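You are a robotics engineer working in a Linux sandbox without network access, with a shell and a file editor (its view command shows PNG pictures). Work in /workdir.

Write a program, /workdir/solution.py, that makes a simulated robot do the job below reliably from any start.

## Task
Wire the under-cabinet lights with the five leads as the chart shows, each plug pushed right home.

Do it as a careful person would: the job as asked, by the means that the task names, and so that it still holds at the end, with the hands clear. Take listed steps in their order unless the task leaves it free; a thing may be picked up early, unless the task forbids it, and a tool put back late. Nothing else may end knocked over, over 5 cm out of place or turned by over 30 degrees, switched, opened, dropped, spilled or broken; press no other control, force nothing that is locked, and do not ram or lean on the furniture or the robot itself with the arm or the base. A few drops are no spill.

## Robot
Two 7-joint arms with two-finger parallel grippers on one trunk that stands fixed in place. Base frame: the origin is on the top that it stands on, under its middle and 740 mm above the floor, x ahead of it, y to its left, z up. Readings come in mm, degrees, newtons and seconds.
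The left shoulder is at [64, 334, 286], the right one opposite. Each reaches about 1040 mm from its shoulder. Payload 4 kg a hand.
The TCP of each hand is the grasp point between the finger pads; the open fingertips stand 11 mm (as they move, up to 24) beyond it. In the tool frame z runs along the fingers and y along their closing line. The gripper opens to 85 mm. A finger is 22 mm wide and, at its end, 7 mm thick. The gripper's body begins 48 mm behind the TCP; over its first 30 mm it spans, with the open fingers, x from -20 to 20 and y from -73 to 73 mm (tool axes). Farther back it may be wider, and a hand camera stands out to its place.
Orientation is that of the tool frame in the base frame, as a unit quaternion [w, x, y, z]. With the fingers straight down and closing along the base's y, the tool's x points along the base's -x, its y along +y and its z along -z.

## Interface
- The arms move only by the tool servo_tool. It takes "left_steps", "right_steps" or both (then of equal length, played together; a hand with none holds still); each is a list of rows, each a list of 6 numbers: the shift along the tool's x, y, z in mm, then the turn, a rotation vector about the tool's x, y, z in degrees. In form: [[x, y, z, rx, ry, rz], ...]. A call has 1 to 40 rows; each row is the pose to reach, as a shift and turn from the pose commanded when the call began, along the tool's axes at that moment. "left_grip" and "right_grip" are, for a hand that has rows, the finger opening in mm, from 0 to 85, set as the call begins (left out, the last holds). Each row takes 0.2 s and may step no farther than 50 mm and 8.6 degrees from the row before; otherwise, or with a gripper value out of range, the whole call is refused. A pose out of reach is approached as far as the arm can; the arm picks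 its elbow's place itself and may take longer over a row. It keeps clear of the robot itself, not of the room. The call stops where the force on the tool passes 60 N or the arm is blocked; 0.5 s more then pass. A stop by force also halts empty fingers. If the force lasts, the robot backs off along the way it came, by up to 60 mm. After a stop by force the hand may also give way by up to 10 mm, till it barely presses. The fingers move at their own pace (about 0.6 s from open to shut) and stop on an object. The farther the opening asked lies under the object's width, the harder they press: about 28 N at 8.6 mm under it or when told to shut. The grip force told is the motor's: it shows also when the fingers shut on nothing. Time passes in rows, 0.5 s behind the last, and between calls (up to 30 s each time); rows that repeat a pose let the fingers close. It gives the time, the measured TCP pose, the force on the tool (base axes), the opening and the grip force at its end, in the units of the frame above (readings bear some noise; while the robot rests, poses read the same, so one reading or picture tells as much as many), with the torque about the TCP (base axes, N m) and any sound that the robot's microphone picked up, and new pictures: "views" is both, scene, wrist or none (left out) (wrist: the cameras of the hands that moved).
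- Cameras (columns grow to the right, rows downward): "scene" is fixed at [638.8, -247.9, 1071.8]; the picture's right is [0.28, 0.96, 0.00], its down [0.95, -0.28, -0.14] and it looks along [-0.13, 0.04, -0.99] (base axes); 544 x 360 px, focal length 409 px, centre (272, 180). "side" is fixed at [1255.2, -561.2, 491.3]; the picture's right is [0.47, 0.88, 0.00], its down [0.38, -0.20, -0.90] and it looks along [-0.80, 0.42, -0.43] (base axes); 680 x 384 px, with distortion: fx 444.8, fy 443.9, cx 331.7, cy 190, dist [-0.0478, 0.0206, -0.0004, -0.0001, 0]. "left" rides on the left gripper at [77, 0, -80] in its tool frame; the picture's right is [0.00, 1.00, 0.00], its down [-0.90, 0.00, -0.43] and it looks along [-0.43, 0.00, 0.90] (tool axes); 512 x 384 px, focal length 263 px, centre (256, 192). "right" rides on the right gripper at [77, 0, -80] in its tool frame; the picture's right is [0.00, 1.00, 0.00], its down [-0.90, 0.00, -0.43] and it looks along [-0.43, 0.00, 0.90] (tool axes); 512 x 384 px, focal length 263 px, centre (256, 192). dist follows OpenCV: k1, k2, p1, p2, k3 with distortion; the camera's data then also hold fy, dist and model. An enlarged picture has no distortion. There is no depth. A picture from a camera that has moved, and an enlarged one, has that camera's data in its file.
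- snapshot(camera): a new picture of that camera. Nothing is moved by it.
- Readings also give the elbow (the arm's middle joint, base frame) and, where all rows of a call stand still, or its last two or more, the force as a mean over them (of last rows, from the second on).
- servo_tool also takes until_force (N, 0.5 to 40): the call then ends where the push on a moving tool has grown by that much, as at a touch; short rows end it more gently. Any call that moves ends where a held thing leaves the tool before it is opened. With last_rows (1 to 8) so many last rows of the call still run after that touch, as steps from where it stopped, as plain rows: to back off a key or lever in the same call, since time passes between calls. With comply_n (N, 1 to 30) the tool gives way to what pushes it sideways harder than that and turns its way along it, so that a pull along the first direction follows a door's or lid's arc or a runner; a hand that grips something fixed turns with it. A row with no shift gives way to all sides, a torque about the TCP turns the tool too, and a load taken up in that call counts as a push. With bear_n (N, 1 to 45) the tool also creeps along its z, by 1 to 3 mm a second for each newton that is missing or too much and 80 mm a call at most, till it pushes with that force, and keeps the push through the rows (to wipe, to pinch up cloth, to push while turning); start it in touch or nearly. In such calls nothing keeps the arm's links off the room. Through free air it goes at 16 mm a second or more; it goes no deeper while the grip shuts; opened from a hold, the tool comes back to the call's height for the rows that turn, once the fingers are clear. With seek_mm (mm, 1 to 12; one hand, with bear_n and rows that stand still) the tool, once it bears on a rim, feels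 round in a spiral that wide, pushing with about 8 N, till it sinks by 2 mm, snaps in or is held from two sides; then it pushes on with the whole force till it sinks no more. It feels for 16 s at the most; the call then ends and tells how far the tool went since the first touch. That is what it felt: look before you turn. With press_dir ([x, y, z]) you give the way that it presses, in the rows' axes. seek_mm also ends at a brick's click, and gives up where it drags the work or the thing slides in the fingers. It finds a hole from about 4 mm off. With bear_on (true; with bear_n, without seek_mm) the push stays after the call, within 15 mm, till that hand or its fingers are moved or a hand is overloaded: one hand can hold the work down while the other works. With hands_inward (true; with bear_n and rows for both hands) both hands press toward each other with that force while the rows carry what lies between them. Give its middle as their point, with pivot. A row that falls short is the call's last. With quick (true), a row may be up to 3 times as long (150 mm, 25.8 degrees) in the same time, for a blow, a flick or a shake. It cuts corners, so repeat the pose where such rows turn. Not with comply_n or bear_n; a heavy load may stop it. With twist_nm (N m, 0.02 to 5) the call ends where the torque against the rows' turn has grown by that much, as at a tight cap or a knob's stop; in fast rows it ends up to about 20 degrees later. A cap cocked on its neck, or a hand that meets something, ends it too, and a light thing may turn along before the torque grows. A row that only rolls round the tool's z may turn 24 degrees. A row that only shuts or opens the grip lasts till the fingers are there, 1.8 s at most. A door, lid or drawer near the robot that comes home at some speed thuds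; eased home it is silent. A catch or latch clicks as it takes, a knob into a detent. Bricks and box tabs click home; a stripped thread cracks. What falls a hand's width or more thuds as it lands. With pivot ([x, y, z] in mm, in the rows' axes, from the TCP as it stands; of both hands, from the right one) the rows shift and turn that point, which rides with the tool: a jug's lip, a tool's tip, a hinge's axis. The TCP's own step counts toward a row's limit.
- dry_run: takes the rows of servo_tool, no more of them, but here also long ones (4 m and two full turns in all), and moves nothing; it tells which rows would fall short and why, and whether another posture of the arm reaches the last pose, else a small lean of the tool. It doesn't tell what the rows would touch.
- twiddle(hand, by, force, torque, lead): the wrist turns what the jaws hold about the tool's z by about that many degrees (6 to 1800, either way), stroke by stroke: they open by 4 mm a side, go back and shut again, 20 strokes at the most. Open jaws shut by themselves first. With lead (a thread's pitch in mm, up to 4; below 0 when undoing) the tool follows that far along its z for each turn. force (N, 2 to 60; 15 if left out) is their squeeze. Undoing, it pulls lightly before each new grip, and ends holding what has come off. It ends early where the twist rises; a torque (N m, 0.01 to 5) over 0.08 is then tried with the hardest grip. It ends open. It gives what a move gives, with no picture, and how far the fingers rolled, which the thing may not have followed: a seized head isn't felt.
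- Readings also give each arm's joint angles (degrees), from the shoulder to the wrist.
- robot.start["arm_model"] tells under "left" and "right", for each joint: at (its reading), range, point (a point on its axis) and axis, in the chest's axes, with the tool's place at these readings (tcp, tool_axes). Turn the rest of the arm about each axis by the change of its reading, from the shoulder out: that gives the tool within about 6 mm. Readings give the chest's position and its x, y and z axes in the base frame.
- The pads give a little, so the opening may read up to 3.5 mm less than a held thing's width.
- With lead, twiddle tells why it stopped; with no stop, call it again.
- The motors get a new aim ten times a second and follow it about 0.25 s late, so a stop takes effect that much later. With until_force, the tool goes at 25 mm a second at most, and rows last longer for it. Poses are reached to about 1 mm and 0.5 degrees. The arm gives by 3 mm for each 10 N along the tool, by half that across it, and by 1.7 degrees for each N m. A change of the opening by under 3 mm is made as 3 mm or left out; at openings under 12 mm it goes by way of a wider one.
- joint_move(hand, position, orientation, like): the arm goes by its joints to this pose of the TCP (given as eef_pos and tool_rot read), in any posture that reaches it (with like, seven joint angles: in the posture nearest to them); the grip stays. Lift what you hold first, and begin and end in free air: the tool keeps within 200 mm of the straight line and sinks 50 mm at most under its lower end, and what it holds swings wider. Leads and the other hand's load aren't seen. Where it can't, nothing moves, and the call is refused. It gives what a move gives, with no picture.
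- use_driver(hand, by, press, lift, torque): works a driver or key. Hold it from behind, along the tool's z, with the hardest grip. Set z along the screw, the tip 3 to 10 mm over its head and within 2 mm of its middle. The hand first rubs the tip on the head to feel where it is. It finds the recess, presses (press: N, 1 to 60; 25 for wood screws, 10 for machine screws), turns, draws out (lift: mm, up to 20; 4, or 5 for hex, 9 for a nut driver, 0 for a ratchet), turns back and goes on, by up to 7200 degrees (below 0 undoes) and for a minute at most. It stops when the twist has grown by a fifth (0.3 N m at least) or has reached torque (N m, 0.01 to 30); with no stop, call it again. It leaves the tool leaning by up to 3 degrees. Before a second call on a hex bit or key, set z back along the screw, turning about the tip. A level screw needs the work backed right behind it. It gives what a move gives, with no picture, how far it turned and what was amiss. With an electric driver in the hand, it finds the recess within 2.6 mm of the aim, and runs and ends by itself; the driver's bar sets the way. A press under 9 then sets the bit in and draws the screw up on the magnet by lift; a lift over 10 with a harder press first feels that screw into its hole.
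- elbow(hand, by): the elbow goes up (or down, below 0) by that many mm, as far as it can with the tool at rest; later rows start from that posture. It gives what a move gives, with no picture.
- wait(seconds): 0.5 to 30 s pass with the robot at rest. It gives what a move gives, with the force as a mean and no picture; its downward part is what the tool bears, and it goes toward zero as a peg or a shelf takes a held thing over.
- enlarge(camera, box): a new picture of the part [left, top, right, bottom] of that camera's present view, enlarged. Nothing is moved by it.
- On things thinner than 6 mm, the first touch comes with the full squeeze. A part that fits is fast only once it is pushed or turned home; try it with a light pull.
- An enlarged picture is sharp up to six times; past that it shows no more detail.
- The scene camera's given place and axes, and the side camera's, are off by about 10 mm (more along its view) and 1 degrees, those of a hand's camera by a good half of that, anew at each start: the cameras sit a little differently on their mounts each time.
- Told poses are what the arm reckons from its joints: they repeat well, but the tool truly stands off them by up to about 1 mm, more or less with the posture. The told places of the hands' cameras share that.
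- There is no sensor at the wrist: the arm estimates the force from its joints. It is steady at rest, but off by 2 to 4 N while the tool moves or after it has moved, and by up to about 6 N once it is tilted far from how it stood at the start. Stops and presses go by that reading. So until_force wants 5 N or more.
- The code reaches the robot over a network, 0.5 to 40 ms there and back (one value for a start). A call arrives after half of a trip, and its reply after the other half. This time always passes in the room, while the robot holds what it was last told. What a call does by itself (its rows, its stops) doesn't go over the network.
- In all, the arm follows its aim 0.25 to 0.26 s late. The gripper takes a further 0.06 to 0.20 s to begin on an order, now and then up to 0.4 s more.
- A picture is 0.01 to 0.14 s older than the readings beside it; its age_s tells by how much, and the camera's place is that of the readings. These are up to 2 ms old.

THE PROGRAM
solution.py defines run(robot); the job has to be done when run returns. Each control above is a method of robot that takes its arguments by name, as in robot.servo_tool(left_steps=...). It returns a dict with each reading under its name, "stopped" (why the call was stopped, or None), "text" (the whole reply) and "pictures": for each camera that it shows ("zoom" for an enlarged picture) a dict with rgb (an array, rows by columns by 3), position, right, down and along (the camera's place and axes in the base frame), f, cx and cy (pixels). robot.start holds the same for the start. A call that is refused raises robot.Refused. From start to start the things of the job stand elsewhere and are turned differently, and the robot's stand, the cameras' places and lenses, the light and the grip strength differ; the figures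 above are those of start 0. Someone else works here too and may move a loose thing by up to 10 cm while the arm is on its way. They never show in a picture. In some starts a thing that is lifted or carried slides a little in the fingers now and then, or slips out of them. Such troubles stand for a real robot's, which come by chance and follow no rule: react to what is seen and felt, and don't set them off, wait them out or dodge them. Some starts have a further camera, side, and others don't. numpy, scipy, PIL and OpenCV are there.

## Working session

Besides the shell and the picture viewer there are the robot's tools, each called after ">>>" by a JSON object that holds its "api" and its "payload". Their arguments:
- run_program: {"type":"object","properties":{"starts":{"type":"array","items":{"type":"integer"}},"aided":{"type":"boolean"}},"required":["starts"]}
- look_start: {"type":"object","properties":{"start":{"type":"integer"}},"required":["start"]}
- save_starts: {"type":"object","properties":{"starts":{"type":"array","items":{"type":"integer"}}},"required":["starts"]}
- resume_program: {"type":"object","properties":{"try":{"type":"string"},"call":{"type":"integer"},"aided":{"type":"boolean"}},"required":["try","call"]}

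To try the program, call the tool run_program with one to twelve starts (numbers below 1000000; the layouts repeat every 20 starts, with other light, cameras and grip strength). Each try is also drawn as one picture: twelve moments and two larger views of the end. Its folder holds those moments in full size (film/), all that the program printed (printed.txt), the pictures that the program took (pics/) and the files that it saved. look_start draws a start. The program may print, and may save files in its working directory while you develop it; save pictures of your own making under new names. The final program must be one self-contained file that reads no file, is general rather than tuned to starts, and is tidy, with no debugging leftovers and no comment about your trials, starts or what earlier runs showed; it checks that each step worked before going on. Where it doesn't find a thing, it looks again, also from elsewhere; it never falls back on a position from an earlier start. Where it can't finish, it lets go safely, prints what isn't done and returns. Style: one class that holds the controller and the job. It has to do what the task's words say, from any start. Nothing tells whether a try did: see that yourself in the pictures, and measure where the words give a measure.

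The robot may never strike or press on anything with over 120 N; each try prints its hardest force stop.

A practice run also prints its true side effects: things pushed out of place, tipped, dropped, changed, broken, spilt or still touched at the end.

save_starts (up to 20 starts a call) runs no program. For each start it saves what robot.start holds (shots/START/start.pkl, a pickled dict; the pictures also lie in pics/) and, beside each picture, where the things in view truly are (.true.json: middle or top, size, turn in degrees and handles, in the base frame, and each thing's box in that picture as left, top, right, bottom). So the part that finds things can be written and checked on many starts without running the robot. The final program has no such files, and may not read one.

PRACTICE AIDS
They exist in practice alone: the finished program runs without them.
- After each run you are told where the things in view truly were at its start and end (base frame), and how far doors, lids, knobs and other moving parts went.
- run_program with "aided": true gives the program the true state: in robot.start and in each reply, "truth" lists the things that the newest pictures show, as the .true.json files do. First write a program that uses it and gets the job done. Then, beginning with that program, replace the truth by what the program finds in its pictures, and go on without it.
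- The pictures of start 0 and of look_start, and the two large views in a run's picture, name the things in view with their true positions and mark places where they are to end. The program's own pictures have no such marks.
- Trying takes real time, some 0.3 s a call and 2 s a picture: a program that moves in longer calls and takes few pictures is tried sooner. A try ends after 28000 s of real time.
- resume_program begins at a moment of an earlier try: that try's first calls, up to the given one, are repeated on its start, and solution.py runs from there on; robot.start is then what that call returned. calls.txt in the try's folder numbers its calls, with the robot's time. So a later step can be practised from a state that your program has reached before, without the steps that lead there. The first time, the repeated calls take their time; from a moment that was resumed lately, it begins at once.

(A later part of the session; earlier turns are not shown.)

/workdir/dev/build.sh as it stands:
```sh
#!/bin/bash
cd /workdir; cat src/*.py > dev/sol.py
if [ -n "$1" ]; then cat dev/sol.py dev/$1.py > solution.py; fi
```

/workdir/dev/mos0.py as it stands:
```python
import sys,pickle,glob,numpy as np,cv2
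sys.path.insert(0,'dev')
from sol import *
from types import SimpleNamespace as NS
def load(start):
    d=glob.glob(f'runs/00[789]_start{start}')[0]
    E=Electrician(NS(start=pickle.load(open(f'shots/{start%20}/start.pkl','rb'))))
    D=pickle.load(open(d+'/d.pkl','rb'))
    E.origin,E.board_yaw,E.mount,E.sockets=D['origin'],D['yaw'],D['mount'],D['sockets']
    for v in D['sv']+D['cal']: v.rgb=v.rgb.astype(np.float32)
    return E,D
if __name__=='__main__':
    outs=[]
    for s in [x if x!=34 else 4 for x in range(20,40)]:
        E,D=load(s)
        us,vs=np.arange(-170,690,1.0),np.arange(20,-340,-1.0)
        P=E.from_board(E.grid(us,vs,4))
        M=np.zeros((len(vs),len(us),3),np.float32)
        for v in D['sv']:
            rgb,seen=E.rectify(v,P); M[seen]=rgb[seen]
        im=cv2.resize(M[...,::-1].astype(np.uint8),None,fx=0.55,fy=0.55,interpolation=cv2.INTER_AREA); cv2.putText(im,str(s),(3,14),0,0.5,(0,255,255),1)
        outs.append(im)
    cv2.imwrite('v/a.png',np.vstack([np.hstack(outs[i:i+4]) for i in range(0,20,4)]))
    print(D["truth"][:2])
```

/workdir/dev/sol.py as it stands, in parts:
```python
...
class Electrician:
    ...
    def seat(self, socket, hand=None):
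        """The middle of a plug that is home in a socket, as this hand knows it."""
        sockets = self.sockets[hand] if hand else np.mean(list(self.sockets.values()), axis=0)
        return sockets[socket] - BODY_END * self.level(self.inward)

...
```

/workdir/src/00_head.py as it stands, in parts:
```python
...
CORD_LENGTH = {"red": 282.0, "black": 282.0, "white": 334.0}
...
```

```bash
        return abs(self.opening(hand) - 2 * HALF_WIDTH) < 2.0

    def reach_down(self, hand, pose):
        """Bring the open fingers down to a pose, minding what they meet, and shut them."""
        self.travel(hand, self.backed(pose, HOVER_Z - GRIP_Z), grip=OPEN, clearance=HOVER_Z - 15, within=1.6)
        for _ in range(2):
            if not self.feel(hand, pose, 8):
                break
        if self.miss(hand, pose)[0] > 3:
            raise Setback("the fingers don't get down")
        self.grip(hand, 0)

    def pick(self, hand, known, flip, most=0):
        """Grip a lying plug and lift it."""
        insist = self.attempts_at(known.position) > 3
        self.attempts.append(known.position)
        plug, plan = self.look_closely(hand, known, flip)
        if not self.fingers_fit(plug, known) or (self.clutter(plan, plug, 14) > 20 and not insist):
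            self.attempts.append(known.position)
            raise Setback(f"something lies too close to the {plug.colour} plug")
        height = HIGH_GRIP_Z if self.clutter(plan, plug, 19) > 8 else GRIP_Z
        pose = self.grasp_pose(hand, plug.position, plug.yaw, flip, most + 4, height)
        if pose is None:
            raise Setback(f"the {plug.colour} plug is out of reach")
        self.reach_down(hand, pose)
        if not self.holds_plug(hand):
            raise Setback(f"the fingers shut on {self.opening(hand):.0f} mm, not on a plug")
        position, axes = self.hold_of(self.measured(hand), plug.position, self.frame(plug.yaw))
        pitch = np.degrees(np.arcsin(axes[2, 0]))
        hold = position * (1, 0, 1), self.tool_axes(0).T @ self.frame(180 * flip, -pitch)
        self.held = SimpleNamespace(hand=hand, hold=hold, plug=plug,
                                    force=6.0 + 3.0 * min(self.attempts_at(known.position) - 1, 3))
        lifted = self.shifted(pose, UP * (CARRY_Z - HALF_WIDTH))
        too_near = self.to_board(plug.position)[1] - LAYING[3]
        self.carry(lifted)
        if too_near > 0:
            self.carry(self.shifted(lifted, -too_near * self.level(self.inward)))

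    def carry(self, goal):
        """Take the held plug straight to a pose, unless something holds it back."""
        hand, stuck_at = self.held.hand, None
        for _ in range(8):
            stopped = self.feel(hand, goal, self.held.force, 12.0)
            position = self.measured(hand)[0]
            if not self.holds_plug(hand):
                raise Setback("the plug has slipped out of the fingers")
            if not stopped:
                return
            if stuck_at is not None and np.linalg.norm(position - stuck_at) < 8:
                break
            stuck_at = position
        raise Setback("something holds the plug back")

    def let_go(self, hand):
        """Open the fingers where they are, and draw them out upward."""
        self.held = None
        self.grip(hand, OPEN)
        self.move(hand, self.backed(self.command[hand], 50), step=15, straight=True)

    def put_down(self, position, yaw):
        """Lay the held plug on the bench."""
        hand = self.held.hand
        level = self.holding(self.held.hold, position + UP * 0.5, yaw)
        pose = self.within_reach(hand, level, position, 10, self.level(yaw)) or level
        self.carry(self.shifted(pose, UP * (CARRY_Z - HALF_WIDTH)))
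        self.feel(hand, pose, 8)
        self.let_go(hand)

    # ------------------------------------------------------------------ into the socket

    def seek(self, hand, hold, axes):
        """Feel round for the hole with the pin, then set the plug straight in it."""
        pin = hold[0] + hold[1] @ (PIN_TIP - 2, 0, 0)
        self.servo(hand, [self.command[hand]] * 2, bear_n=10, seek_mm=7,
                   press_dir=(self.command[hand][1].T @ self.level(self.inward)).tolist())
        position, turned = self.measured(hand)
        self.servo(hand, self.route(hand, [(position + turned @ pin - axes @ pin, axes)], 3.0, True))

    def push_home(self, hand, hold, home):
        """Push a gripped plug in, a little harder each time; tell whether it has snapped home.

        The hand gives way to the side and makes up for the tilt that the load gives the arm.
        """
        inward = self.level(self.inward)
        at_rest, sought, self.sounds = self.force(hand), False, []
        for _ in range(30):
            position, axes = self.measured(hand)
            load = self.force(hand) - at_rest
            push, depth = -load @ inward, PIN + (position - home[0]) @ inward
            on_rim = push > 12 and depth < 3
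            if (self.snapped() or push > PUSH_LIMIT or depth > PIN + 8 or not self.holds_plug(hand)
                    or (on_rim and sought and push > 22)):
                break
            if on_rim and not sought:
                self.seek(hand, hold, home[1])
                sought = True
                continue
            aim, aimed = self.command[hand]
            aside = (load + push * inward) * (push > 5)
            bend = Rotation.from_matrix(aimed @ axes.T).as_rotvec()
            goal = (aim + 3 * inward + 0.08 * aside, Rotation.from_rotvec(0.7 * bend).as_matrix() @ home[1])
            if self.servo(hand, [goal] * 2):
                break
        self.servo(hand, self.route(hand, [(self.measured(hand)[0], home[1])], 6.0, True))
        return self.snapped()

    def snapped(self):
        return any("snap" in sound or "click" in sound for sound in self.sounds)

    def insert(self, socket):
        """Bring the held plug before a socket, push it home and let go."""
        hand, hold, inward = self.held.hand, self.held.hold, self.level(self.inward)
        home = self.home_pose(hand, hold, socket)
        if home is None:
            raise Setback("the socket is out of reach")
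        outside, before = (self.shifted(home, -(PIN + gap) * inward) for gap in (14, 4))
        self.carry(self.shifted(outside, UP * (CARRY_Z - SOCKET_Z)))
        self.carry(outside)
        self.move(hand, outside, straight=True, within=1.6)
        self.move(hand, self.shifted(before, 0.8 * (outside[0] - self.measured(hand)[0])), step=5, straight=True)
        self.seated[socket] = self.held.plug.colour
        if self.push_home(hand, hold, home):
            self.let_go(hand)
            return
        self.seats_in_doubt = True
        self.servo(hand, self.route(hand, [outside], 3.0, True))
        if self.holds_plug(hand):
            self.carry(self.shifted(outside, UP * (CARRY_Z - SOCKET_Z)))
        raise Setback("the plug does not go home")

    def seat_gap(self, socket):
        """How far the plug stands out of a socket, by a close look; None where there is none."""
        hand = next(hand for hand in self.bench_hands() if hand in self.sockets)
        self.take_turn(hand)
        plug = self.seated_plug(socket)
        plug.position = self.seat(socket, hand) - 3 * self.level(self.inward)
        seen = self.find_again(self.look_down(hand, plug.position, self.inward), plug)
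        along, across, _ = (self.seat(socket, hand) - seen.position) @ self.frame(self.inward)
        return along if seen.score > 0.3 and abs(across) < 4 else None

    def push_again(self, socket, gap):
        """Grip a plug that stands out of its socket, and push it home."""
        for hand, flip in itertools.product(self.sockets, (False, True)):
            pose = (-GRIP_BEHIND * self.level(0) + GRIP_Z * UP, self.tool_axes(180 * flip))
            hold = self.hold_of(pose, HALF_WIDTH * UP, self.frame(0))
            home = self.home_pose(hand, hold, socket)
            if home:
                self.take_turn(hand)
                self.reach_down(hand, self.shifted(home, -(gap + 1) * self.level(self.inward)))
                self.push_home(hand, hold, home)
                self.let_go(hand)
                return

    def check_seats(self):
        """Look at each plug that should be in, and push again where needed.

        Returns the sockets whose plugs still stand out.
        """
        self.seats_in_doubt = False
        standing_out = []
        for socket in sorted(self.seated):
            gap = self.seat_gap(socket)
            if gap is not None and gap > 2.5:
                self.push_again(socket, gap)
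                gap = self.seat_gap(socket)
            if gap is None:
                del self.seated[socket]
            elif gap > 2.5:
                standing_out.append(socket)
        return standing_out

EOF
cat > src/75_room.py <<'EOF'
    # ------------------------------------------------------------------ making room

    def attempts_at(self, position):
        """How often something was tried at this place."""
        return sum(np.linalg.norm((place - position)[:2]) < 12 for place in self.attempts)

    def cord_of(self, plug):
        """Points along a plug's cord from its tail on, as far as it is known."""
        if plug.cord is not None:
            return plug.cord
        return plug.position + np.outer(TAIL - np.arange(0, 30, 4), self.level(plug.yaw))

    def room_round(self, plug, stretch, avoid=None):
        """A function that tells for points how far they are from anything in the way.

        The plug and a stretch of its cord don't count; the inside of the loop avoid does.
        """
        plan = self.plan

        def pixels(points):
            return [np.round(self.project(plan, points)).astype(np.int32)]

        things = (self.things(plan) & ~self.cover(plan, plug.position, plug.yaw, 6.0)).astype(np.uint8)
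        cv2.polylines(things, pixels(stretch), False, 0, int(10 / plan.scale))
        things[~plan.bench] = 1
        for other in self.plugs:
            if other is not plug:
                things[self.cover(plan, other.position, other.yaw, 3.0)] = 1
        if avoid is not None:
            cv2.fillPoly(things, pixels(avoid), 1)
        room = cv2.distanceTransform(1 - things, cv2.DIST_L2, 5) * plan.scale
        return lambda points: self.sample(room, self.project(plan, np.atleast_2d(points))[None])[0]

    def free_spot(self, hand, plug, socket, avoid):
        """A clear place nearby from where the plug can go into its socket, or None."""
        spots = self.from_board(self.grid(np.arange(*LAYING[:2], 8), np.arange(*LAYING[2:], 8), HALF_WIDTH))
        spots = spots.reshape(-1, 3)
        room = self.room_round(plug, self.cord_of(plug)[:30], avoid)(spots)
        tether = np.linalg.norm(spots - plug.partner.position, axis=1) / CORD_LENGTH[plug.colour]
        on_left = self.to_board(plug.position)[0] < self.to_board(plug.partner.position)[0]
        crossed = (self.to_board(spots)[:, 0] < self.to_board(plug.partner.position)[0]) != on_left
        costs = (0.3 * np.linalg.norm(spots - plug.position, axis=1) - 6 * np.minimum(room, 36)
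                 + 0.1 * np.linalg.norm(spots - self.seat(socket), axis=1) + 30 * crossed)
        usable = (room > 22) & ((tether < 0.75) | (plug.partner.socket is None))
        for spot in spots[usable][np.argsort(costs[usable])]:
            near = [spot + 20 * self.level(a) for a in range(0, 360, 90)]
            if (all(any(self.grasp_pose(hand, p, self.inward, flip) for flip in (False, True)) for p in near)
                    and any(self.ways(spot, self.inward, socket, 0))):
                return spot
        return None

    def lay_aside(self, plug, socket, avoid=None):
        """Lay a plug where it is clear and can be taken upright; tell whether there is a way."""
        options = []
        for hand, flip in itertools.product(self.sockets, (False, True)):
            grasp = self.grasp_pose(hand, plug.position, plug.yaw, flip, 30)
            if grasp:
                cost = self.lean_of(grasp) + 3 * flip + 2 * self.bench_hands().index(hand)
                options.append((cost, hand, flip, grasp))
        for _, hand, flip, grasp in sorted(options, key=lambda option: option[0]):
            spot = self.free_spot(hand, plug, socket, avoid)
            if spot is None:
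                continue
            self.take_turn(hand)
            if self.feasible(hand, [self.backed(grasp, HOVER_Z), grasp]):
                self.pick(hand, plug, flip, 30)
                self.put_down(spot, self.inward)
                self.remember(plug, spot)
                return True
        return False

    def pulls(self, plug):
        """The ways to draw a plug along by its cord, as (cost, point, bearing, swing, end, plug's place)."""
        cord = self.cord_of(plug)
        room = self.room_round(plug, cord[:50])
        for k, swing, length in itertools.product(range(2, min(len(cord) - 1, 44), 2),
                                                  range(-75, 76, 25), (45, 70, 95)):
            bearing = self.bearing(cord[k + 1] - cord[k - 1])
            way = cord[k] + np.outer(np.linspace(0, length, 12), self.level(bearing + swing))
            u, v, _ = self.to_board(way[-1])
            slack = CORD_LENGTH[plug.colour] - 4 * k - np.linalg.norm(way[-1] - plug.partner.position)
            if not (LAYING[0] < u < LAYING[1] and LAYING[2] - 20 < v < LAYING[3]) or slack < 20:
                continue
            track = np.vstack([plug.position, cord[:k], way])
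            run = np.r_[0, np.cumsum(np.linalg.norm(np.diff(track, axis=0), axis=1))]
            place = np.array([np.interp(length, run, values) for values in track.T])
            rooms = room(np.vstack([way, place]))
            cost = (4 * max(0, 21 - rooms[0]) + 2 * max(0, 13 - rooms[:-1].min()) + 2 * max(0, 34 - rooms[-1])
                    + 0.2 * k + 0.04 * length + 0.04 * abs(swing) + 25 * self.attempts_at(cord[k]))
            yield cost, cord[k], bearing, swing, way[-1], place

    def tug(self, plug):
        """Draw a plug that can't be gripped into the open, by its cord; tell whether there is a way."""
        pulls = sorted(self.pulls(plug), key=lambda pull: pull[0])[:60]
        for (_, point, bearing, swing, end, place), hand, flip in itertools.product(
                pulls, reversed(self.sockets), (True, False)):
            start = self.upright_pose(hand, point, bearing + 180 * flip, 10, FINGER_REACH)
            goal = self.upright_pose(hand, end, bearing + swing + 180 * flip, 14, FINGER_REACH + 7)
            if not (start and goal) or abs(np.subtract(
                    *(self.arm_coordinates(hand, pose)[3] for pose in (start, goal)))) > 120:
                continue
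            self.attempts += [plug.position, point]
            self.take_turn(hand)
            self.reach_down(hand, start)
            self.feel(hand, self.shifted(start, 7 * UP), 8)
            self.feel(hand, goal, 10, 10.0)
            self.let_go(hand)
            self.remember(plug, place)
            return True
        return False

EOF
cat > src/80_job.py <<'EOF'
    # ------------------------------------------------------------------ what to do next

    def loop_of(self, colour, first, second):
        """Roughly where a cord comes to lie between two plugs that point at the board."""
        inward = self.level(self.inward)
        span = np.linalg.norm((second - first)[:2])
        depth = max(0.0, (CORD_LENGTH[colour] - span) / 2 + 0.2 * span)
        angles = np.linspace(0, np.pi, 60)
        out = np.sin(angles).clip(0, 1)
        share = (1 - np.sign(np.cos(angles)) * np.sqrt(1 - out ** (280 / max(span, 50)))) / 2
        return (first + np.outer(share, second - first) + np.outer(TAIL - depth * out, inward)) * (1, 1, 0)

    @staticmethod
    def covering(loop, plug):
        """From 0 to 1: how much a cord that lies like this keeps the fingers from a plug."""
        gap = np.linalg.norm((loop - plug.position)[:, :2], axis=1).min()
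        return float(np.clip((34 - gap) / 12, 0, 1))

    def allotments(self):
        """Every way to give the loose plugs their sockets, as lists of (plug, socket)."""
        loose = sorted((plug for plug in self.plugs if plug.socket is None),
                       key=lambda plug: self.to_board(plug.position)[0])
        begun = [(plug, self.counterpart(plug.partner.socket))
                 for plug in loose if plug.partner.socket is not None]
        leads = [(left, right) for left, right in itertools.combinations(loose, 2) if left.partner is right]
        free = [pair for pair in self.pairs if not set(pair[1:]) & set(self.seated)]
        for order in itertools.permutations(free):
            if all(lead[0].colour == pair[0] for lead, pair in zip(leads, order)):
                yield begun + [move for lead, pair in zip(leads, order)
                               for move in zip(lead, sorted(pair[1:]))]

    def order_costs(self, moves):
        """For each move (plug, socket): the least cost of all of them, if it comes first.

        What costs is a cord laid or drawn over plugs that are still loose, and a lead dragged far.
        """
        plugs = [plug for plug, _ in moves]
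        mates = [next((k for k, other in enumerate(plugs) if other is plug.partner), None) for plug in plugs]
        places = [self.to_board(plug.position)[0] for plug in plugs]
        harm, drag = {}, {}
        for i, (plug, socket) in enumerate(moves):
            way = np.linalg.norm(self.seat(socket) - plug.position)
            partner = self.to_board(plug.partner.position)[0]
            crossing = np.clip(1 - np.sign(places[i] - partner) * (SOCKET_U[socket] - partner) / 35, 0, 1)
            drag[i, True], drag[i, False] = 0.003 * way, 0.007 * way + 0.7 * crossing
            passed = [0.25 * ((u - places[i]) * (u - SOCKET_U[socket]) < 0) for u in places]
            for last, end in ((True, self.seat(self.counterpart(socket))), (False, plug.partner.position)):
                loop = self.loop_of(plug.colour, self.seat(socket), end)
                harm[i, last] = [(0.5 + 0.5 * last) * self.covering(loop, other) + over
                                 for other, over in zip(plugs, passed)]

        def cost(left, i):
            last = mates[i] not in left
            others = left - {i, mates[i]}
            return drag[i, last] + least(left - {i}) + sum(
                1.5 * harm[i, last][k] if mates[k] in left else harm[i, last][k] + 0.15 for k in others)

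        @functools.cache
        def least(left):
            return min((cost(left, i) for i in left), default=0.0)

        return [cost(frozenset(range(len(moves))), i) for i in range(len(moves))]

    def choices(self):
        """What might be done next, best first, as (plug, socket, the allotment it is part of)."""
        options = []
        for moves in self.allotments():
            for (plug, socket), cost in zip(moves, self.order_costs(moves)):
                cost += (min(1.0, self.clutter(self.plan, plug, 16) / 60) + 2 * (not self.fingers_fit(plug, plug))
                         + 0.3 * self.attempts_at(plug.position) + (plug.certainty < 12))
                options.append((cost, plug, socket, moves))
        return [option[1:] for option in sorted(options, key=lambda option: option[0])]

    def turn_for(self, plug, socket):
        """The turn on a plug's way to its socket that leaves no coil in its cord."""
        turn = self.wrap(self.inward - plug.yaw)
        if plug.partner.socket is not None and plug.partner.cord is not None:
            runs = np.diff(plug.partner.cord, axis=0)
            swept = np.sum(self.wrap(np.diff([self.bearing(run) for run in runs])))
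            wanted = 180.0 * np.sign(socket - plug.partner.socket) - swept
            turn += 360 * round((wanted - turn) / 360)
        return turn

    def ways(self, position, yaw, socket, turn):
        """The ways to put a lying plug into a socket in one go, as (cost, hand, flip, poses)."""
        for hand, flip in itertools.product(self.sockets, (False, True)):
            grasp = self.grasp_pose(hand, position, yaw, flip)
            home = grasp and self.home_pose(hand, self.hold_of(grasp, position, self.frame(yaw)), socket)
            if home:
                a, b = self.arm_coordinates(hand, grasp), self.arm_coordinates(hand, home)
                coiled = abs(b[1] + b[3] - a[1] - a[3] - turn) > 180
                cost = (3 * self.lean_of(home) + 20 * flip + 150 * coiled + 15 * self.bench_hands().index(hand)
                        + 25 * max(0, self.tries[hand, socket] - 1))
                yield cost, hand, flip, [self.backed(grasp, HOVER_Z), grasp, home]

    # ------------------------------------------------------------------ the job

    def plug_in(self, plug, socket, dearest):
        """Put a plug into a socket; tell whether there is a way that costs no more than dearest."""
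        ways = self.ways(plug.position, plug.yaw, socket, self.turn_for(plug, socket))
        for cost, hand, flip, poses in sorted(ways, key=lambda way: way[0]):
            if cost > dearest:
                break
            self.take_turn(hand)
            if self.feasible(hand, poses):
                self.pick(hand, plug, flip)
                self.tries[hand, socket] += 1
                self.insert(socket)
                self.remember(plug, self.seat(socket))
                return True
        return False

    def clear_for(self, plug, socket, moves):
        """Lay aside a plug that this one's finished loop would cover; tell whether one was."""
        if plug.partner.socket is None or self.tries["clearing", socket] >= 2:
            return False
        loop = self.loop_of(plug.colour, self.seat(socket), plug.partner.position)
        for other, its_socket in moves:
            if other is not plug and self.covering(loop, other) > 0.5 and not self.attempts_at(other.position):
                self.tries["clearing", socket] += 1
                if self.lay_aside(other, its_socket, loop):
                    return True
        return False

    def step(self):
        """Look at the bench, then put one plug in, or lay one where it is easier to take."""
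        self.survey()
        for plug, socket, moves in self.choices():
            attempts = self.attempts_at(plug.position)
            hemmed_in = not self.fingers_fit(plug, plug) or (attempts > 1 and attempts % 3 != 1)
            if ((hemmed_in and self.tug(plug)) or self.clear_for(plug, socket, moves)
                    or self.plug_in(plug, socket, 140) or self.lay_aside(plug, socket)
                    or self.plug_in(plug, socket, np.inf) or self.tug(plug)):
                return
        raise Setback("no plug is in reach")

    def recover(self):
        """Put a plug that is still held back where it lay, and get the fingers clear."""
        if self.held and self.holds_plug(self.held.hand):
            try:
                self.put_down(self.held.plug.position, self.held.plug.yaw)
            except Setback:
                hand = self.held.hand
                self.feel(hand, self.shifted(self.command[hand], -CARRY_Z * UP), 8)
        for hand in HANDS:
            if self.measured(hand)[0][2] < HOVER_Z - 5:
                self.let_go(hand)

    def prepare(self):
        """Find the board, calibrate the hand cameras and read which socket goes with which."""
        self.find_board()
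        views = []
        for hand in reversed(self.bench_hands()):
            views += self.calibrate(hand)
        self.pairs = [("red", DRIVER_OUT, SENSOR_IN), ("black", SENSOR_OUT, CONTROLLER_IN)]
        self.pairs += [("white", *pair) for pair in self.read_names(views)]

    def work(self):
        """Do the job; return what is left undone."""
        standing_out = []
        for _ in range(ROUNDS):
            try:
                self.recover()
                if not self.pairs:
                    self.prepare()
                if self.seats_in_doubt or len(self.seated) == len(SOCKET_U):
                    standing_out = self.check_seats()
                if len(self.seated) < len(SOCKET_U):
                    self.step()
                elif not standing_out:
                    break
            except Setback as setback:
                print(f"Trying again: {setback}.")
        self.recover()
        for hand in HANDS:
            self.park(hand)

EOF
cat > dev/x_job.py <<'EOF'
import pickle,copy,time
class Spy:
    def __init__(s,r): s.r=r; s.start=r.start; s.Refused=r.Refused; s.truth=r.start.get('truth'); s.n=0; s.log=open('log.txt','w')
    def __getattr__(s,name):
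        def f(**k):
            o=getattr(s.r,name)(**k); s.n+=1
            if o.get('truth'): s.truth=o['truth']
            ex=[l.replace(": the force on the tool changed by as much as was asked; the commanded pose now lies on the row's line, as far along as the tool got",' F') for l in o['text'].split('\n') if not l.startswith(('left_','right_','chest','right joints','left joints','time'))]
            h='left' if 'left_steps' in k else 'right'
            if name in('servo_tool','dry_run'): print('   #',s.n,name[:5],h,len(k[h+'_steps']),{a:b for a,b in k.items() if 'steps' not in a},o.get(h+'_eef_pos'),o.get(h+'_wrist_force'),o.get(h+'_gripper_width'),ex,file=s.log,flush=True)
            return o
        return f
def slim(v):
    v=copy.copy(v); v.rgb=v.rgb.astype(np.uint8); return v
class Dbg(Electrician):
    def __init__(s,r): super().__init__(r); s.rec=[]; s.states={}; s.tags=[]
    def say(s,*a): print(*a,file=s.robot.log,flush=True)
    def tplugs(s): return [t for t in (s.robot.truth or []) if 'plug' in t['name']]
    def near(s,p):
        T=s.tplugs()
        return min(T,key=lambda t:np.linalg.norm(t['centre']-p)) if T else None
    def uv(s,p): return s.to_board(p)[:2].round().astype(int).tolist()
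    def survey_views(s,*a):
        v=super().survey_views(*a); s.robot.snapshot(camera='scene')
        s.rec.append(dict(kind='survey',views=[slim(x) for x in v],truth=s.robot.truth,seated=dict(s.seated),beliefs=copy.deepcopy(s.beliefs),n=s.robot.n)); return v
    def survey(s):
        s.states[s.robot.n]={k:copy.deepcopy(getattr(s,k)) for k in('command','mount','sockets','origin','board_yaw','pairs','seated','beliefs','attempts','tries','arm')}
        n=len(s.rec); super().survey()
        T=s.tplugs(); idx=lambda p:int(np.argmin([np.linalg.norm(x['centre']-p.position) for x in T]))
        ok=len(T)==10 and all(idx(p)//2==idx(p.partner)//2 for p in s.plugs)
        err=max(np.linalg.norm(T[idx(p)]['centre']-p.position) for p in s.plugs) if T else -1
        s.say('SURVEY',s.robot.n,'looks',len(s.rec)-n,'pairs ok',ok,'margin',round(min(9999,min(p.certainty for p in s.plugs))),'min score',round(min(p.score for p in s.plugs),2),'err',round(err))
    def look_at(s,*a):
        s.lastview=super().look_at(*a); return s.lastview
    def find_again(s,plan,plug):
        p=super().find_again(plan,plug); t=s.near(p.position)
        s.rec.append(dict(kind='seat' if plug.socket is not None else 'hover',view=slim(s.lastview),plug=(p.colour,p.position,p.yaw),guess=(plug.position,plug.yaw),truth=t,all=s.tplugs(),n=s.robot.n))
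        if t: s.say('SEAT' if plug.socket is not None else 'HOVER',s.robot.n,s.lastview.hand,p.colour,s.uv(p.position),round(s.wrap(p.yaw-s.inward)),'score %.2f'%p.score,'err',(s.frame(p.yaw).T@(p.position-t['centre'])).round(1),round(s.wrap(p.yaw-t['yaw']-90)),'tilt',t['tilt'],'clutter',round(s.clutter(plan,p,14)),round(s.clutter(plan,p,19)))
        return p
    def inhand(s,tag):
        hand,hold=s.held.hand,s.held.hold
        P,R=s.measured(hand); w=P+R@hold[0]
        v=s.look(hand,(171,170,341,298)); t=s.near(w)
        s.rec.append(dict(kind='hand',tag=tag,view=slim(v),hold=hold,tool=(P,R),truth=t,colour=s.held.plug.colour,n=s.robot.n))
        if t:
            A=R@hold[1]; s.say('HAND',s.robot.n,tag,'true-model',(A.T@(t['centre']-w)).round(1),'dyaw',round(s.wrap(t['yaw']+90-s.bearing(A[:,0]))),'tilt',t['tilt'],'w',s.opening(hand))
    def carry(s,goal):
        if not hasattr(s.held,'shot'): s.held.shot=1; s.inhand('grip')
        super().carry(goal)
    def pick(s,hand,known,flip,most=0):
        s.say('PICK',hand,known.colour,s.uv(known.position),'flip',flip,'most',most); super().pick(hand,known,flip,most)
    def push_home(s,hand,hold,home):
        if s.held: s.inhand('pre')
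        n=s.robot.n; r=super().push_home(hand,hold,home)
        d=s.frame(s.inward).T@(s.measured(hand)[0]-home[0])+(10,0,0)
        s.say('PUSH',r,'calls',s.robot.n-n,'depth/side/up',d.round(1),'ang %.1f'%s.miss(hand,home)[1]); return r
    def seek(s,*a):
        s.say('SEEK'); s.tags.append('seek'); super().seek(*a)
    def insert(s,socket):
        s.say('INSERT',socket); super().insert(socket)
    def put_down(s,p,yaw):
        s.say('PUT',s.uv(p)); s.tags.append('put'); super().put_down(p,yaw)
    def tug(s,plug):
        r=super().tug(plug); s.say('TUG',s.robot.n,plug.colour,s.uv(plug.position),r,s.uv(s.attempts[-1]) if r else ''); s.tags.append('tug'); return r
    def seat_gap(s,socket):
        g=super().seat_gap(socket); s.say('GAP',socket,g if g is None else round(g,1)); return g
    def step(s):
        try: super().step()
        except Setback as e: s.say('SETBACK',s.robot.n,e); raise
def run(robot):
    E=Dbg(Spy(robot)); t=time.process_time()
    try: E.work()
    finally: pickle.dump(dict(origin=E.origin,yaw=E.board_yaw,mount=E.mount,sockets=E.sockets,pairs=E.pairs,rec=E.rec,states=E.states),open('d.pkl','wb'))
    robot.snapshot(camera='scene'); T=E.tplugs(); at=[]
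    for x in T:
        u,v,z=E.to_board(x['centre']); k=int(np.argmin(abs(SOCKET_U-u))); at.append(k if abs(v+12)<2.2 and abs(z-33)<3 else -1)
    print('TRUE',[tuple(sorted(at[i:i+2])) for i in range(0,len(at),2)],'seated',len(E.seated),'t',round(E.state['time']),'cpu',round(time.process_time()-t),dict(collections.Counter(E.tags)))
EOF
cat > dev/anom.py <<'EOF'
import sys,glob,re,numpy as np
for d in sorted(glob.glob('runs/'+sys.argv[1])):
    print('==',d); L=open(d+'/log.txt').read().split('\n'); last=None; ctx=''
    for l in L:
        show=False; w=l.split()
        if l.startswith('HAND'):
            v=np.array(re.search(r'\[(.*?)\]',l).group(1).split(),float)
            show=abs(v[0])>2.5 or abs(v[1])>1.8 or abs(v[2])>1.6 or abs(float(w[-3])-90)>2 or abs(float(w[-5]))>2
        elif l.startswith('SURVEY'): show='False' in l or int(w[8])<12 or w[3]!='1' or int(w[-1])>7
        elif l.startswith(('SEEK','SETBACK','PUT','NOTE','TUG')): show=True
        elif l.startswith('PUSH'): show=w[1]!='True' or int(w[3])>14
        elif l.startswith('GAP'): show=w[2]=='None' or abs(float(w[2]))>1.8
        elif l.startswith('HOVER'):
            v=np.array(re.search(r'err \[(.*?)\]',l).group(1).split(),float); show=np.abs(v).max()>2.3 or int(w[-2])>10
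        elif l.startswith('PICK'): ctx=l[:-7] if l.endswith('most 0') else l
        elif l.startswith('INSERT'): ctx+=' > '+w[1]
        elif '#' in l: show=('heard' in l and 'snap' not in l) or ('stopped' in l and ') F' not in l)
        if show:
            if ctx!=last and not l.startswith(('SURVEY','GAP','TUG')): print(' ',ctx); last=ctx
            print('     ',l[:170] if '#' not in l else l[:12]+l[l.find("['"):][:160])
EOF
dev/build.sh x_job; cat > dev/t_plan.py <<'EOF'
import mos0,time
from mos0 import *
for s in range(20,40):
    if s==34: continue
    E,D=load(s); E.sockets={h:list(E.sockets.values())[0] for h in HANDS}
    E.pairs=[("red",0,1),("black",2,3),("white",4,8),("white",5,9),("white",6,7)]
    plan=E.plan_view(D['sv'],BENCH,1.0); plugs=[]
    for c in CORD_LENGTH: plugs+=E.loose_plugs(plan,c,len(E.sockets_for(c)),PLUG_SCORE)
    E.doubts={c:E.link_plugs(plan,plugs,c) for c in CORD_LENGTH}; E.plan,E.plugs=plan,plugs
    out=[]; t=time.time(); E.clutter=lambda *a:0; E.fingers_fit=lambda *a:True
    while len(E.seated)<10:
        p,k,moves=E.choices()[0]; tag=''
        if p.partner.socket is not None:
            loop=E.loop_of(p.colour,E.seat(k),p.partner.position)
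            tag=''.join('!%d'%E.to_board(o.position)[0] for o,_ in moves if o is not p and E.covering(loop,o)>.5)
        out.append('%s%d>%d%s'%(p.colour[0],E.to_board(p.position)[0],SOCKET_U[k],tag)); E.seated[k]=p.colour; p.socket=k; p.position=E.seat(k); p.yaw=E.inward
    print(s,' '.join(out),round(time.time()-t,1))
EOF
python3 dev/t_plan.py
```

```text
20 r-49>65 r-100>0 w346>425 w295>206 w307>365 w261>296 b111>109 b157>166 w502>485 w459>251 0.2
21 b123>166 b76>109 r-14>65 r-64>0 w414>425 w363>206 w312>365 w265>296 w533>251 w581>485 0.2
22 w342>296 w390>365 w206>425 w154>206 r19>65 b65>166 b15>109 r-28>0 w493>251 w545>485 0.1
23 r3>65 r-44>0 w373>296 w421>365 b131>109 w177>206 b182>166 w229>425 w520>485 w468>251 0.2
24 w298>296 w342>365 w211>425 w152>206 b115>166 b66>109 r-11>65 r-63>0 w493>251 w545>485 0.1
25 b94>166 b43>109 r-24>65 r-69>0 w548>485 w271>296 w434>425 w503>251 w382>206 w320>365 0.2
26 b97>166 b46>109 r-39>65 r-88>0 w225>206 w383>296 w277>425 w434>365 w581>485 w531>251 0.2
27 r30>65 r-18>0 b169>166 b123>109 w294>365 w250>296 w437>425 w395>206 w502>251 w546>485 0.2
28 b127>166 b77>109 r0>65 r-51>0 w278>296 w329>365 w468>485 w419>251 w560>206 w611>425 0.2
29 w296>365 w244>296 w464>425 w412>206 b121>166 b72>109 r-2>65 r-51>0 w508>251 w560>485 0.1
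30 r-13>65 r-62>0 b128>109 b178>166 w260>296 w406>425 w360>206 w306>365 w520>485 w468>251 0.3
31 r36>0 r82>65 w372>296 w419>365 w185>425 w133>206 b143>109 b190>166 w481>251 w532>485 0.2
32 b156>166 b106>109 w381>296 w429>365 w202>206 w248>425 r-5>65 r-57>0 w615>485 w571>251 0.2
33 r-8>65 r-58>0 w376>365 w332>296 w176>425 w130>206 b99>109 b148>166 w557>251 w605>485 0.3
35 w350>296 w401>365 w196>206 w245>425 b70>166 b19>109 w510>485 w462>251 r10>65 r-33>0 0.1
36 r-17>65 r-69>0 w323>365 w274>296 w435>425 w393>206 w521>485 w471>251 b130>109 b181>166 0.2
37 b142>166 b90>109 r3>65 r-46>0 w444>425 w358>365 w306>485 w308>296!392 w259>251 w392>206 0.3
38 r-32>65 r-83>0 b167>166 b122>109 w299>365 w247>296 w463>485 w412>251 w523>206 w575>425 0.2
39 r-17>65 r-64>0 b117>109 b163>166 w247>251 w442>425 w391>206 w289>485 w536>296 w588>365 0.2
```

```bash
cd /workdir && python3 - <<'EOF'
p='src/80_job.py'; s=open(p).read()
s=s.replace('''            drag[i, True], drag[i, False] = 0.003 * way, 0.007 * way + 0.7 * crossing
''','''            towed = np.linalg.norm(self.seat(socket) - plug.partner.position) - 0.65 * CORD_LENGTH[plug.colour]
            drag[i, True], drag[i, False] = 0.003 * way, 0.007 * way + 0.7 * crossing + 0.01 * max(0, towed)
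''').replace("harm[i, last][k] + 0.15","harm[i, last][k] + 0.25")
open(p,'w').write(s)
EOF
dev/build.sh x_job; python3 dev/t_plan.py | sed 's/[rb]-\?[0-9]*>[0-9]* //g'
```

```text
20 w346>425 w295>206 w307>365 w261>296 w502>485 w459>251 0.2
21 w414>425 w363>206 w312>365 w265>296 w581>485 w533>251 0.2
22 w342>296 w390>365 w154>206 w206>425 w545>485 w493>251 0.1
23 w373>296 w421>365 w177>206 w229>425 w520>485 w468>251 0.2
24 w298>296 w342>365 w152>206 w211>425 w545>485 w493>251 0.1
25 w434>425 w382>206 w548>485 w320>365 w271>296 w503>251 0.2
26 w225>206 w383>296 w277>425 w434>365 w581>485 w531>251 0.2
27 w294>365 w250>296 w437>425 w395>206 w546>485 w502>251 0.2
28 w278>296 w329>365 w468>485 w419>251 w611>425 w560>206 0.2
29 w296>365 w244>296 w464>425 w412>206 w560>485 w508>251 0.1
30 w406>425 w360>206 w306>365 w260>296 w520>485 w468>251 0.2
31 w185>365 w419>425 w372>206 w133>296 w532>485 w481>251 0.1
32 w381>296 w429>365 w202>206 w248>425 w615>485 w571>251 0.2
33 w376>425 w332>206 w176>365 w130>296 w605>485 w557>251 0.2
35 w350>296 w401>365 w196>206 w245>425 w510>485 w462>251 0.1
36 w323>365 w274>296 w435>425 w393>206 w521>485 w471>251 0.2
37 w308>206 w444>485 w358>425!392 w306>365 w259>296!392 w392>251 0.2
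38 w299>365 w247>296 w463>485 w412>251 w575>425 w523>206 0.2
39 w442>485 w289>365 w391>251 w247>296 w588>425 w536>206 0.2
```

>>> {"api": "run_program", "payload": {"starts": [41,42,43,45,57,59], "aided": true}}

```text
start 41: the program ran to its end; ended at 1019 s after 1068 calls; force stops 2, the hardest at 72 N; side effects: ul plug4a on the floor; ul plug4b on the floor; picture: runs/014_start41/film.png
truly, at the start (base frame, mm): red lead middle [290.0, -267.0, 3.0]; red plug middle [237.0, -193.0, 7.0], turned 19.0 degrees; red plug middle [287.0, -176.0, 7.0], turned 19.0 degrees; black lead middle [366.0, -289.0, 3.0]; black plug middle [377.0, -198.0, 7.0], turned -23.0 degrees; black plug middle [425.0, -219.0, 7.0], turned -23.0 degrees; white lead middle [634.0, -259.0, 3.0]; white plug middle [566.0, -180.0, 7.0], turned 25.0 degrees; white plug middle [613.0, -157.0, 7.0], turned 25.0 degrees; white lead middle [666.0, -288.0, 4.0]; white plug middle [663.0, -182.0, 7.0], turned -12.0 degrees; white plug middle [714.0, -197.0, 7.0], turned -14.0 degrees; white lead middle [899.0, -340.0, 3.0]; white plug middle [833.0, -259.0, 7.0], turned 24.0 degrees; white plug middle [881.0, -237.0, 7.0], turned 24.0 degrees; wiring chart middle [488.0, 330.0, 133.0], turned -1.0 degrees
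truly, at the end (base frame, mm): red lead middle [333.0, -208.0, 17.0]; red plug middle [300.0, -123.0, 32.0], turned 0.0 degrees; red plug middle [365.0, -123.0, 33.0], turned 0.0 degrees; black lead middle [437.0, -209.0, 18.0]; black plug middle [409.0, -122.0, 33.0], turned 0.0 degrees; black plug middle [466.0, -124.0, 33.0], turned 0.0 degrees; white lead middle [635.0, -222.0, 16.0]; white plug middle [596.0, -123.0, 32.0], turned 2.0 degrees; white plug middle [665.0, -123.0, 33.0], turned 0.0 degrees; white lead middle [599.0, -206.0, 23.0]; white plug middle [518.0, -133.0, 7.0], turned -13.0 degrees; white plug middle [724.0, -124.0, 33.0], turned -3.0 degrees; white lead middle [448.0, -446.0, -728.0]; white plug middle [375.0, -366.0, -733.0], turned 16.0 degrees; white plug middle [372.0, -403.0, -731.0], turned 79.0 degrees; wiring chart middle [488.0, 330.0, 133.0], turned -1.0 degrees
Trying again: the fingers shut on 2 mm, not on a plug.
Trying again: the fingers shut on 3 mm, not on a plug.
Trying again: the white plug is no longer where it was.
Trying again: the fingers don't get down.
Trying again: the fingers don't get down.
Trying again: the fingers don't get down.
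Trying again: something lies too close to the white plug.
Trying again: something lies too close to the white plug.
Trying again: not all plugs are to be seen.
Trying again: the right arm stopped in row 2 (right hand): the arm was blocked; the commanded pose is now the measured one.
Trying again: the right arm stopped in row 5 (right hand): the arm was blocked; the commanded pose is now the measured one.
Trying again: something lies too close to the white plug.
Trying again: something lies too close to the white plug.
Trying again: not all plugs are to be seen.
Trying again: the right arm stopped in row 3 (right hand): the force on the tool passed its limit at 72 N (the readings are from after the stop); the commanded pose is now the measured one.
Trying again: the right arm stopped in row 3 (right hand): the force on the tool passed its limit at 71 N (the readings are from after the stop); the commanded pose is now the measured one.
Trying again: not all plugs are to be seen.
TRUE [(0, 1), (2, 3), (6, 7), (-1, 8), (-1, -1)] seated 7 t 1018 cpu 73 {'put': 4, 'tug': 11}

start 42: the program ran to its end; ended at 752 s after 610 calls; force stops 0; side effects: none; picture: runs/014_start42/film.png
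truly, at the start (base frame, mm): red lead middle [331.0, -333.0, 3.0]; red plug middle [272.0, -263.0, 7.0], turned 23.0 degrees; red plug middle [320.0, -242.0, 7.0], turned 23.0 degrees; black lead middle [367.0, -251.0, 3.0]; black plug middle [316.0, -175.0, 7.0], turned 17.0 degrees; black plug middle [366.0, -160.0, 7.0], turned 17.0 degrees; white lead middle [502.0, -292.0, 3.0]; white plug middle [456.0, -199.0, 7.0], turned 12.0 degrees; white plug middle [507.0, -189.0, 7.0], turned 12.0 degrees; white lead middle [628.0, -262.0, 3.0]; white plug middle [642.0, -159.0, 7.0], turned -23.0 degrees; white plug middle [690.0, -179.0, 7.0], turned -23.0 degrees; white lead middle [812.0, -341.0, 3.0]; white plug middle [794.0, -239.0, 7.0], turned -5.0 degrees; white plug middle [846.0, -243.0, 7.0], turned -5.0 degrees; wiring chart middle [563.0, 298.0, 133.0], turned -4.0 degrees
truly, at the end (base frame, mm): red lead middle [333.0, -208.0, 18.0]; red plug middle [300.0, -122.0, 33.0], turned 0.0 degrees; red plug middle [365.0, -122.0, 33.0], turned 0.0 degrees; black lead middle [469.0, -188.0, 19.0]; black plug middle [409.0, -122.0, 33.0], turned 0.0 degrees; black plug middle [466.0, -122.0, 33.0], turned 0.0 degrees; white lead middle [614.0, -205.0, 19.0]; white plug middle [506.0, -123.0, 33.0], turned 1.0 degrees; white plug middle [725.0, -122.0, 33.0], turned 0.0 degrees; white lead middle [631.0, -222.0, 15.0]; white plug middle [596.0, -123.0, 32.0], turned 1.0 degrees; white plug middle [665.0, -124.0, 33.0], turned 0.0 degrees; white lead middle [668.0, -171.0, 29.0]; white plug middle [785.0, -123.0, 33.0], turned -180.0 degrees; white plug middle [551.0, -123.0, 32.0], turned -179.0 degrees; wiring chart middle [563.0, 298.0, 133.0],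 turned -4.0 degrees
Trying again: the right arm stopped in row 4 (right hand): the arm was blocked (hand on something outside); the commanded pose is now the measured one.
Trying again: the fingers shut on 2 mm, not on a plug.
Trying again: the fingers shut on 2 mm, not on a plug.
TRUE [(0, 1), (2, 3), (4, 8), (6, 7), (5, 9)] seated 10 t 752 cpu 45 {'put': 3, 'tug': 7}

start 43: the program ran to its end; ended at 470 s after 368 calls; force stops 0; side effects: none; picture: runs/014_start43/film.png
truly, at the start (base frame, mm): red lead middle [753.0, 323.0, 3.0]; red plug middle [745.0, 232.0, 7.0], turned 158.0 degrees; red plug middle [697.0, 252.0, 7.0], turned 158.0 degrees; black lead middle [532.0, 314.0, 3.0]; black plug middle [569.0, 230.0, 7.0], turned -173.0 degrees; black plug middle [518.0, 223.0, 7.0], turned -172.0 degrees; white lead middle [508.0, 254.0, 4.0]; white plug middle [523.0, 150.0, 7.0], turned 173.0 degrees; white plug middle [471.0, 157.0, 7.0], turned 173.0 degrees; white lead middle [274.0, 263.0, 3.0]; white plug middle [327.0, 177.0, 7.0], turned -157.0 degrees; white plug middle [279.0, 157.0, 7.0], turned -157.0 degrees; white lead middle [214.0, 357.0, 3.0]; white plug middle [232.0, 254.0, 7.0], turned 175.0 degrees; white plug middle [180.0, 259.0, 7.0], turned 175.0 degrees; wiring chart middle [602.0, -296.0, 133.0], turned -178.0 degrees
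truly, at the end (base frame, mm): red lead middle [667.0, 208.0, 18.0]; red plug middle [700.0, 122.0, 33.0], turned -180.0 degrees; red plug middle [635.0, 122.0, 33.0], turned 180.0 degrees; black lead middle [562.0, 209.0, 18.0]; black plug middle [591.0, 123.0, 33.0], turned -180.0 degrees; black plug middle [534.0, 123.0, 33.0], turned 180.0 degrees; white lead middle [386.0, 206.0, 20.0]; white plug middle [494.0, 123.0, 32.0], turned 180.0 degrees; white plug middle [275.0, 123.0, 33.0], turned 180.0 degrees; white lead middle [381.0, 220.0, 16.0]; white plug middle [404.0, 122.0, 33.0], turned 180.0 degrees; white plug middle [335.0, 122.0, 33.0], turned 180.0 degrees; white lead middle [332.0, 202.0, 23.0]; white plug middle [449.0, 123.0, 33.0], turned -180.0 degrees; white plug middle [215.0, 122.0, 33.0], turned 180.0 degrees
TRUE [(0, 1), (2, 3), (4, 8), (6, 7), (5, 9)] seated 10 t 470 cpu 26 {'seek': 1}

start 45: the program ran to its end; ended at 1229 s after 1027 calls; force stops 0; side effects: none; picture: runs/014_start45/film.png
truly, at the start (base frame, mm): red lead middle [210.0, -336.0, 3.0]; red plug middle [231.0, -247.0, 7.0], turned -30.0 degrees; red plug middle [276.0, -273.0, 7.0], turned -30.0 degrees; black lead middle [353.0, -283.0, 3.0]; black plug middle [343.0, -192.0, 7.0], turned -11.0 degrees; black plug middle [394.0, -202.0, 7.0], turned -11.0 degrees; white lead middle [628.0, -279.0, 3.0]; white plug middle [571.0, -192.0, 7.0], turned 19.0 degrees; white plug middle [620.0, -175.0, 7.0], turned 19.0 degrees; white lead middle [700.0, -278.0, 3.0]; white plug middle [682.0, -176.0, 7.0], turned -5.0 degrees; white plug middle [734.0, -180.0, 7.0], turned -5.0 degrees; white lead middle [778.0, -258.0, 3.0]; white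 plug middle [803.0, -157.0, 7.0], turned -28.0 degrees; white plug middle [848.0, -181.0, 7.0], turned -28.0 degrees; wiring chart middle [528.0, 296.0, 133.0], turned 0.0 degrees
truly, at the end (base frame, mm): red lead middle [333.0, -208.0, 18.0]; red plug middle [300.0, -123.0, 33.0], turned 0.0 degrees; red plug middle [365.0, -122.0, 33.0], turned 0.0 degrees; black lead middle [438.0, -208.0, 18.0]; black plug middle [409.0, -122.0, 33.0], turned 0.0 degrees; black plug middle [466.0, -122.0, 33.0], turned 0.0 degrees; white lead middle [629.0, -221.0, 17.0]; white plug middle [596.0, -122.0, 33.0], turned 0.0 degrees; white plug middle [665.0, -122.0, 33.0], turned 0.0 degrees; white lead middle [469.0, -266.0, 19.0]; white plug middle [554.0, -344.0, 7.0], turned 105.0 degrees; white plug middle [506.0, -123.0, 33.0], turned -149.0 degrees; white lead middle [756.0, -266.0, 3.0]; white plug middle [803.0, -157.0, 7.0], turned -28.0 degrees; white plug middle [835.0, -222.0, 7.0], turned -33.0 degrees; wiring chart middle [528.0, 296.0, 133.0], turned 0.0 degrees
TRUE [(0, 1), (2, 3), (6, 7), (-1, 4), (-1, -1)] seated 7 t 1228 cpu 90 {'put': 26, 'tug': 7}

start 57: the program ran to its end; ended at 606 s after 487 calls; force stops 0; side effects: none; picture: runs/014_start57/film.png
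truly, at the start (base frame, mm): red lead middle [301.0, -358.0, 3.0]; red plug middle [254.0, -279.0, 7.0], turned 14.0 degrees; red plug middle [305.0, -267.0, 7.0], turned 14.0 degrees; black lead middle [423.0, -289.0, 3.0]; black plug middle [391.0, -203.0, 7.0], turned 4.0 degrees; black plug middle [443.0, -200.0, 7.0], turned 4.0 degrees; white lead middle [541.0, -266.0, 3.0]; white plug middle [560.0, -164.0, 7.0], turned -25.0 degrees; white plug middle [607.0, -186.0, 7.0], turned -25.0 degrees; white lead middle [611.0, -350.0, 3.0]; white plug middle [609.0, -246.0, 7.0], turned -13.0 degrees; white plug middle [659.0, -258.0, 7.0], turned -13.0 degrees; white lead middle [731.0, -261.0, 3.0]; white plug middle [693.0, -164.0, 7.0], turned 7.0 degrees; white plug middle [745.0, -158.0, 7.0], turned 7.0 degrees; wiring chart middle [465.0, 298.0, 133.0], turned 4.0 degrees
truly, at the end (base frame, mm): red lead middle [333.0, -208.0, 17.0]; red plug middle [300.0, -123.0, 32.0], turned 0.0 degrees; red plug middle [365.0, -123.0, 33.0], turned 0.0 degrees; black lead middle [438.0, -208.0, 18.0]; black plug middle [409.0, -122.0, 33.0], turned 0.0 degrees; black plug middle [466.0, -122.0, 33.0], turned 0.0 degrees; white lead middle [612.0, -204.0, 19.0]; white plug middle [506.0, -122.0, 33.0], turned 0.0 degrees; white plug middle [725.0, -122.0, 33.0], turned 0.0 degrees; white lead middle [643.0, -220.0, 16.0]; white plug middle [596.0, -124.0, 33.0], turned 0.0 degrees; white plug middle [665.0, -122.0, 33.0], turned 0.0 degrees; white lead middle [667.0, -201.0, 19.0]; white plug middle [551.0, -122.0, 33.0], turned 0.0 degrees; white plug middle [785.0, -122.0, 33.0], turned 0.0 degrees; wiring chart middle [465.0, 298.0, 133.0], turned 4.0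 degrees
Trying again: something lies too close to the white plug.
TRUE [(0, 1), (2, 3), (4, 8), (6, 7), (5, 9)] seated 10 t 606 cpu 38 {'put': 4, 'tug': 1}

start 59: the program ran to its end; ended at 1076 s after 936 calls; force stops 0; side effects: none; picture: runs/014_start59/film.png
truly, at the start (base frame, mm): red lead middle [294.0, -356.0, 3.0]; red plug middle [235.0, -286.0, 7.0], turned 23.0 degrees; red plug middle [283.0, -266.0, 7.0], turned 23.0 degrees; black lead middle [398.0, -282.0, 3.0]; black plug middle [418.0, -192.0, 7.0], turned -29.0 degrees; black plug middle [463.0, -217.0, 7.0], turned -29.0 degrees; white lead middle [627.0, -294.0, 4.0]; white plug middle [547.0, -226.0, 7.0], turned 36.0 degrees; white plug middle [590.0, -196.0, 7.0], turned 35.0 degrees; white lead middle [691.0, -264.0, 4.0]; white plug middle [691.0, -160.0, 7.0], turned -15.0 degrees; white plug middle [742.0, -172.0, 7.0], turned -14.0 degrees; white lead middle [846.0, -362.0, 3.0]; white plug middle [837.0, -259.0, 7.0], turned -10.0 degrees; white plug middle [888.0, -267.0, 7.0], turned -10.0 degrees; wiring chart middle [473.0, 316.0, 133.0], turned 4.0 degrees
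truly, at the end (base frame, mm): red lead middle [333.0, -208.0, 18.0]; red plug middle [300.0, -123.0, 33.0], turned 0.0 degrees; red plug middle [365.0, -122.0, 33.0], turned 0.0 degrees; black lead middle [438.0, -208.0, 18.0]; black plug middle [409.0, -122.0, 33.0], turned 0.0 degrees; black plug middle [466.0, -123.0, 33.0], turned 0.0 degrees; white lead middle [640.0, -216.0, 11.0]; white plug middle [596.0, -123.0, 33.0], turned 0.0 degrees; white plug middle [665.0, -123.0, 33.0], turned 1.0 degrees; white lead middle [667.0, -202.0, 20.0]; white plug middle [551.0, -122.0, 33.0], turned 0.0 degrees; white plug middle [785.0, -122.0, 33.0], turned -1.0 degrees; white lead middle [614.0, -188.0, 24.0]; white plug middle [725.0, -123.0, 33.0], turned 0.0 degrees; white plug middle [506.0, -122.0, 33.0], turned 0.0 degrees; wiring chart middle [473.0, 316.0, 133.0], turned 4.0 degrees
Trying again: something lies too close to the white plug.
Trying again: the fingers shut on 3 mm, not on a plug.
Trying again: the fingers shut on 0 mm, not on a plug.
Trying again: the fingers shut on 3 mm, not on a plug.
Trying again: the plug does not go home.
Trying again: something lies too close to the white plug.
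Trying again: something lies too close to the white plug.
Trying again: something lies too close to the white plug.
Trying again: the plug does not go home.
Trying again: something lies too close to the white plug.
Trying again: something lies too close to the white plug.
Trying again: something lies too close to the white plug.
TRUE [(0, 1), (2, 3), (6, 7), (5, 9), (4, 8)] seated 10 t 1076 cpu 79 {'put': 6, 'tug': 9}
```

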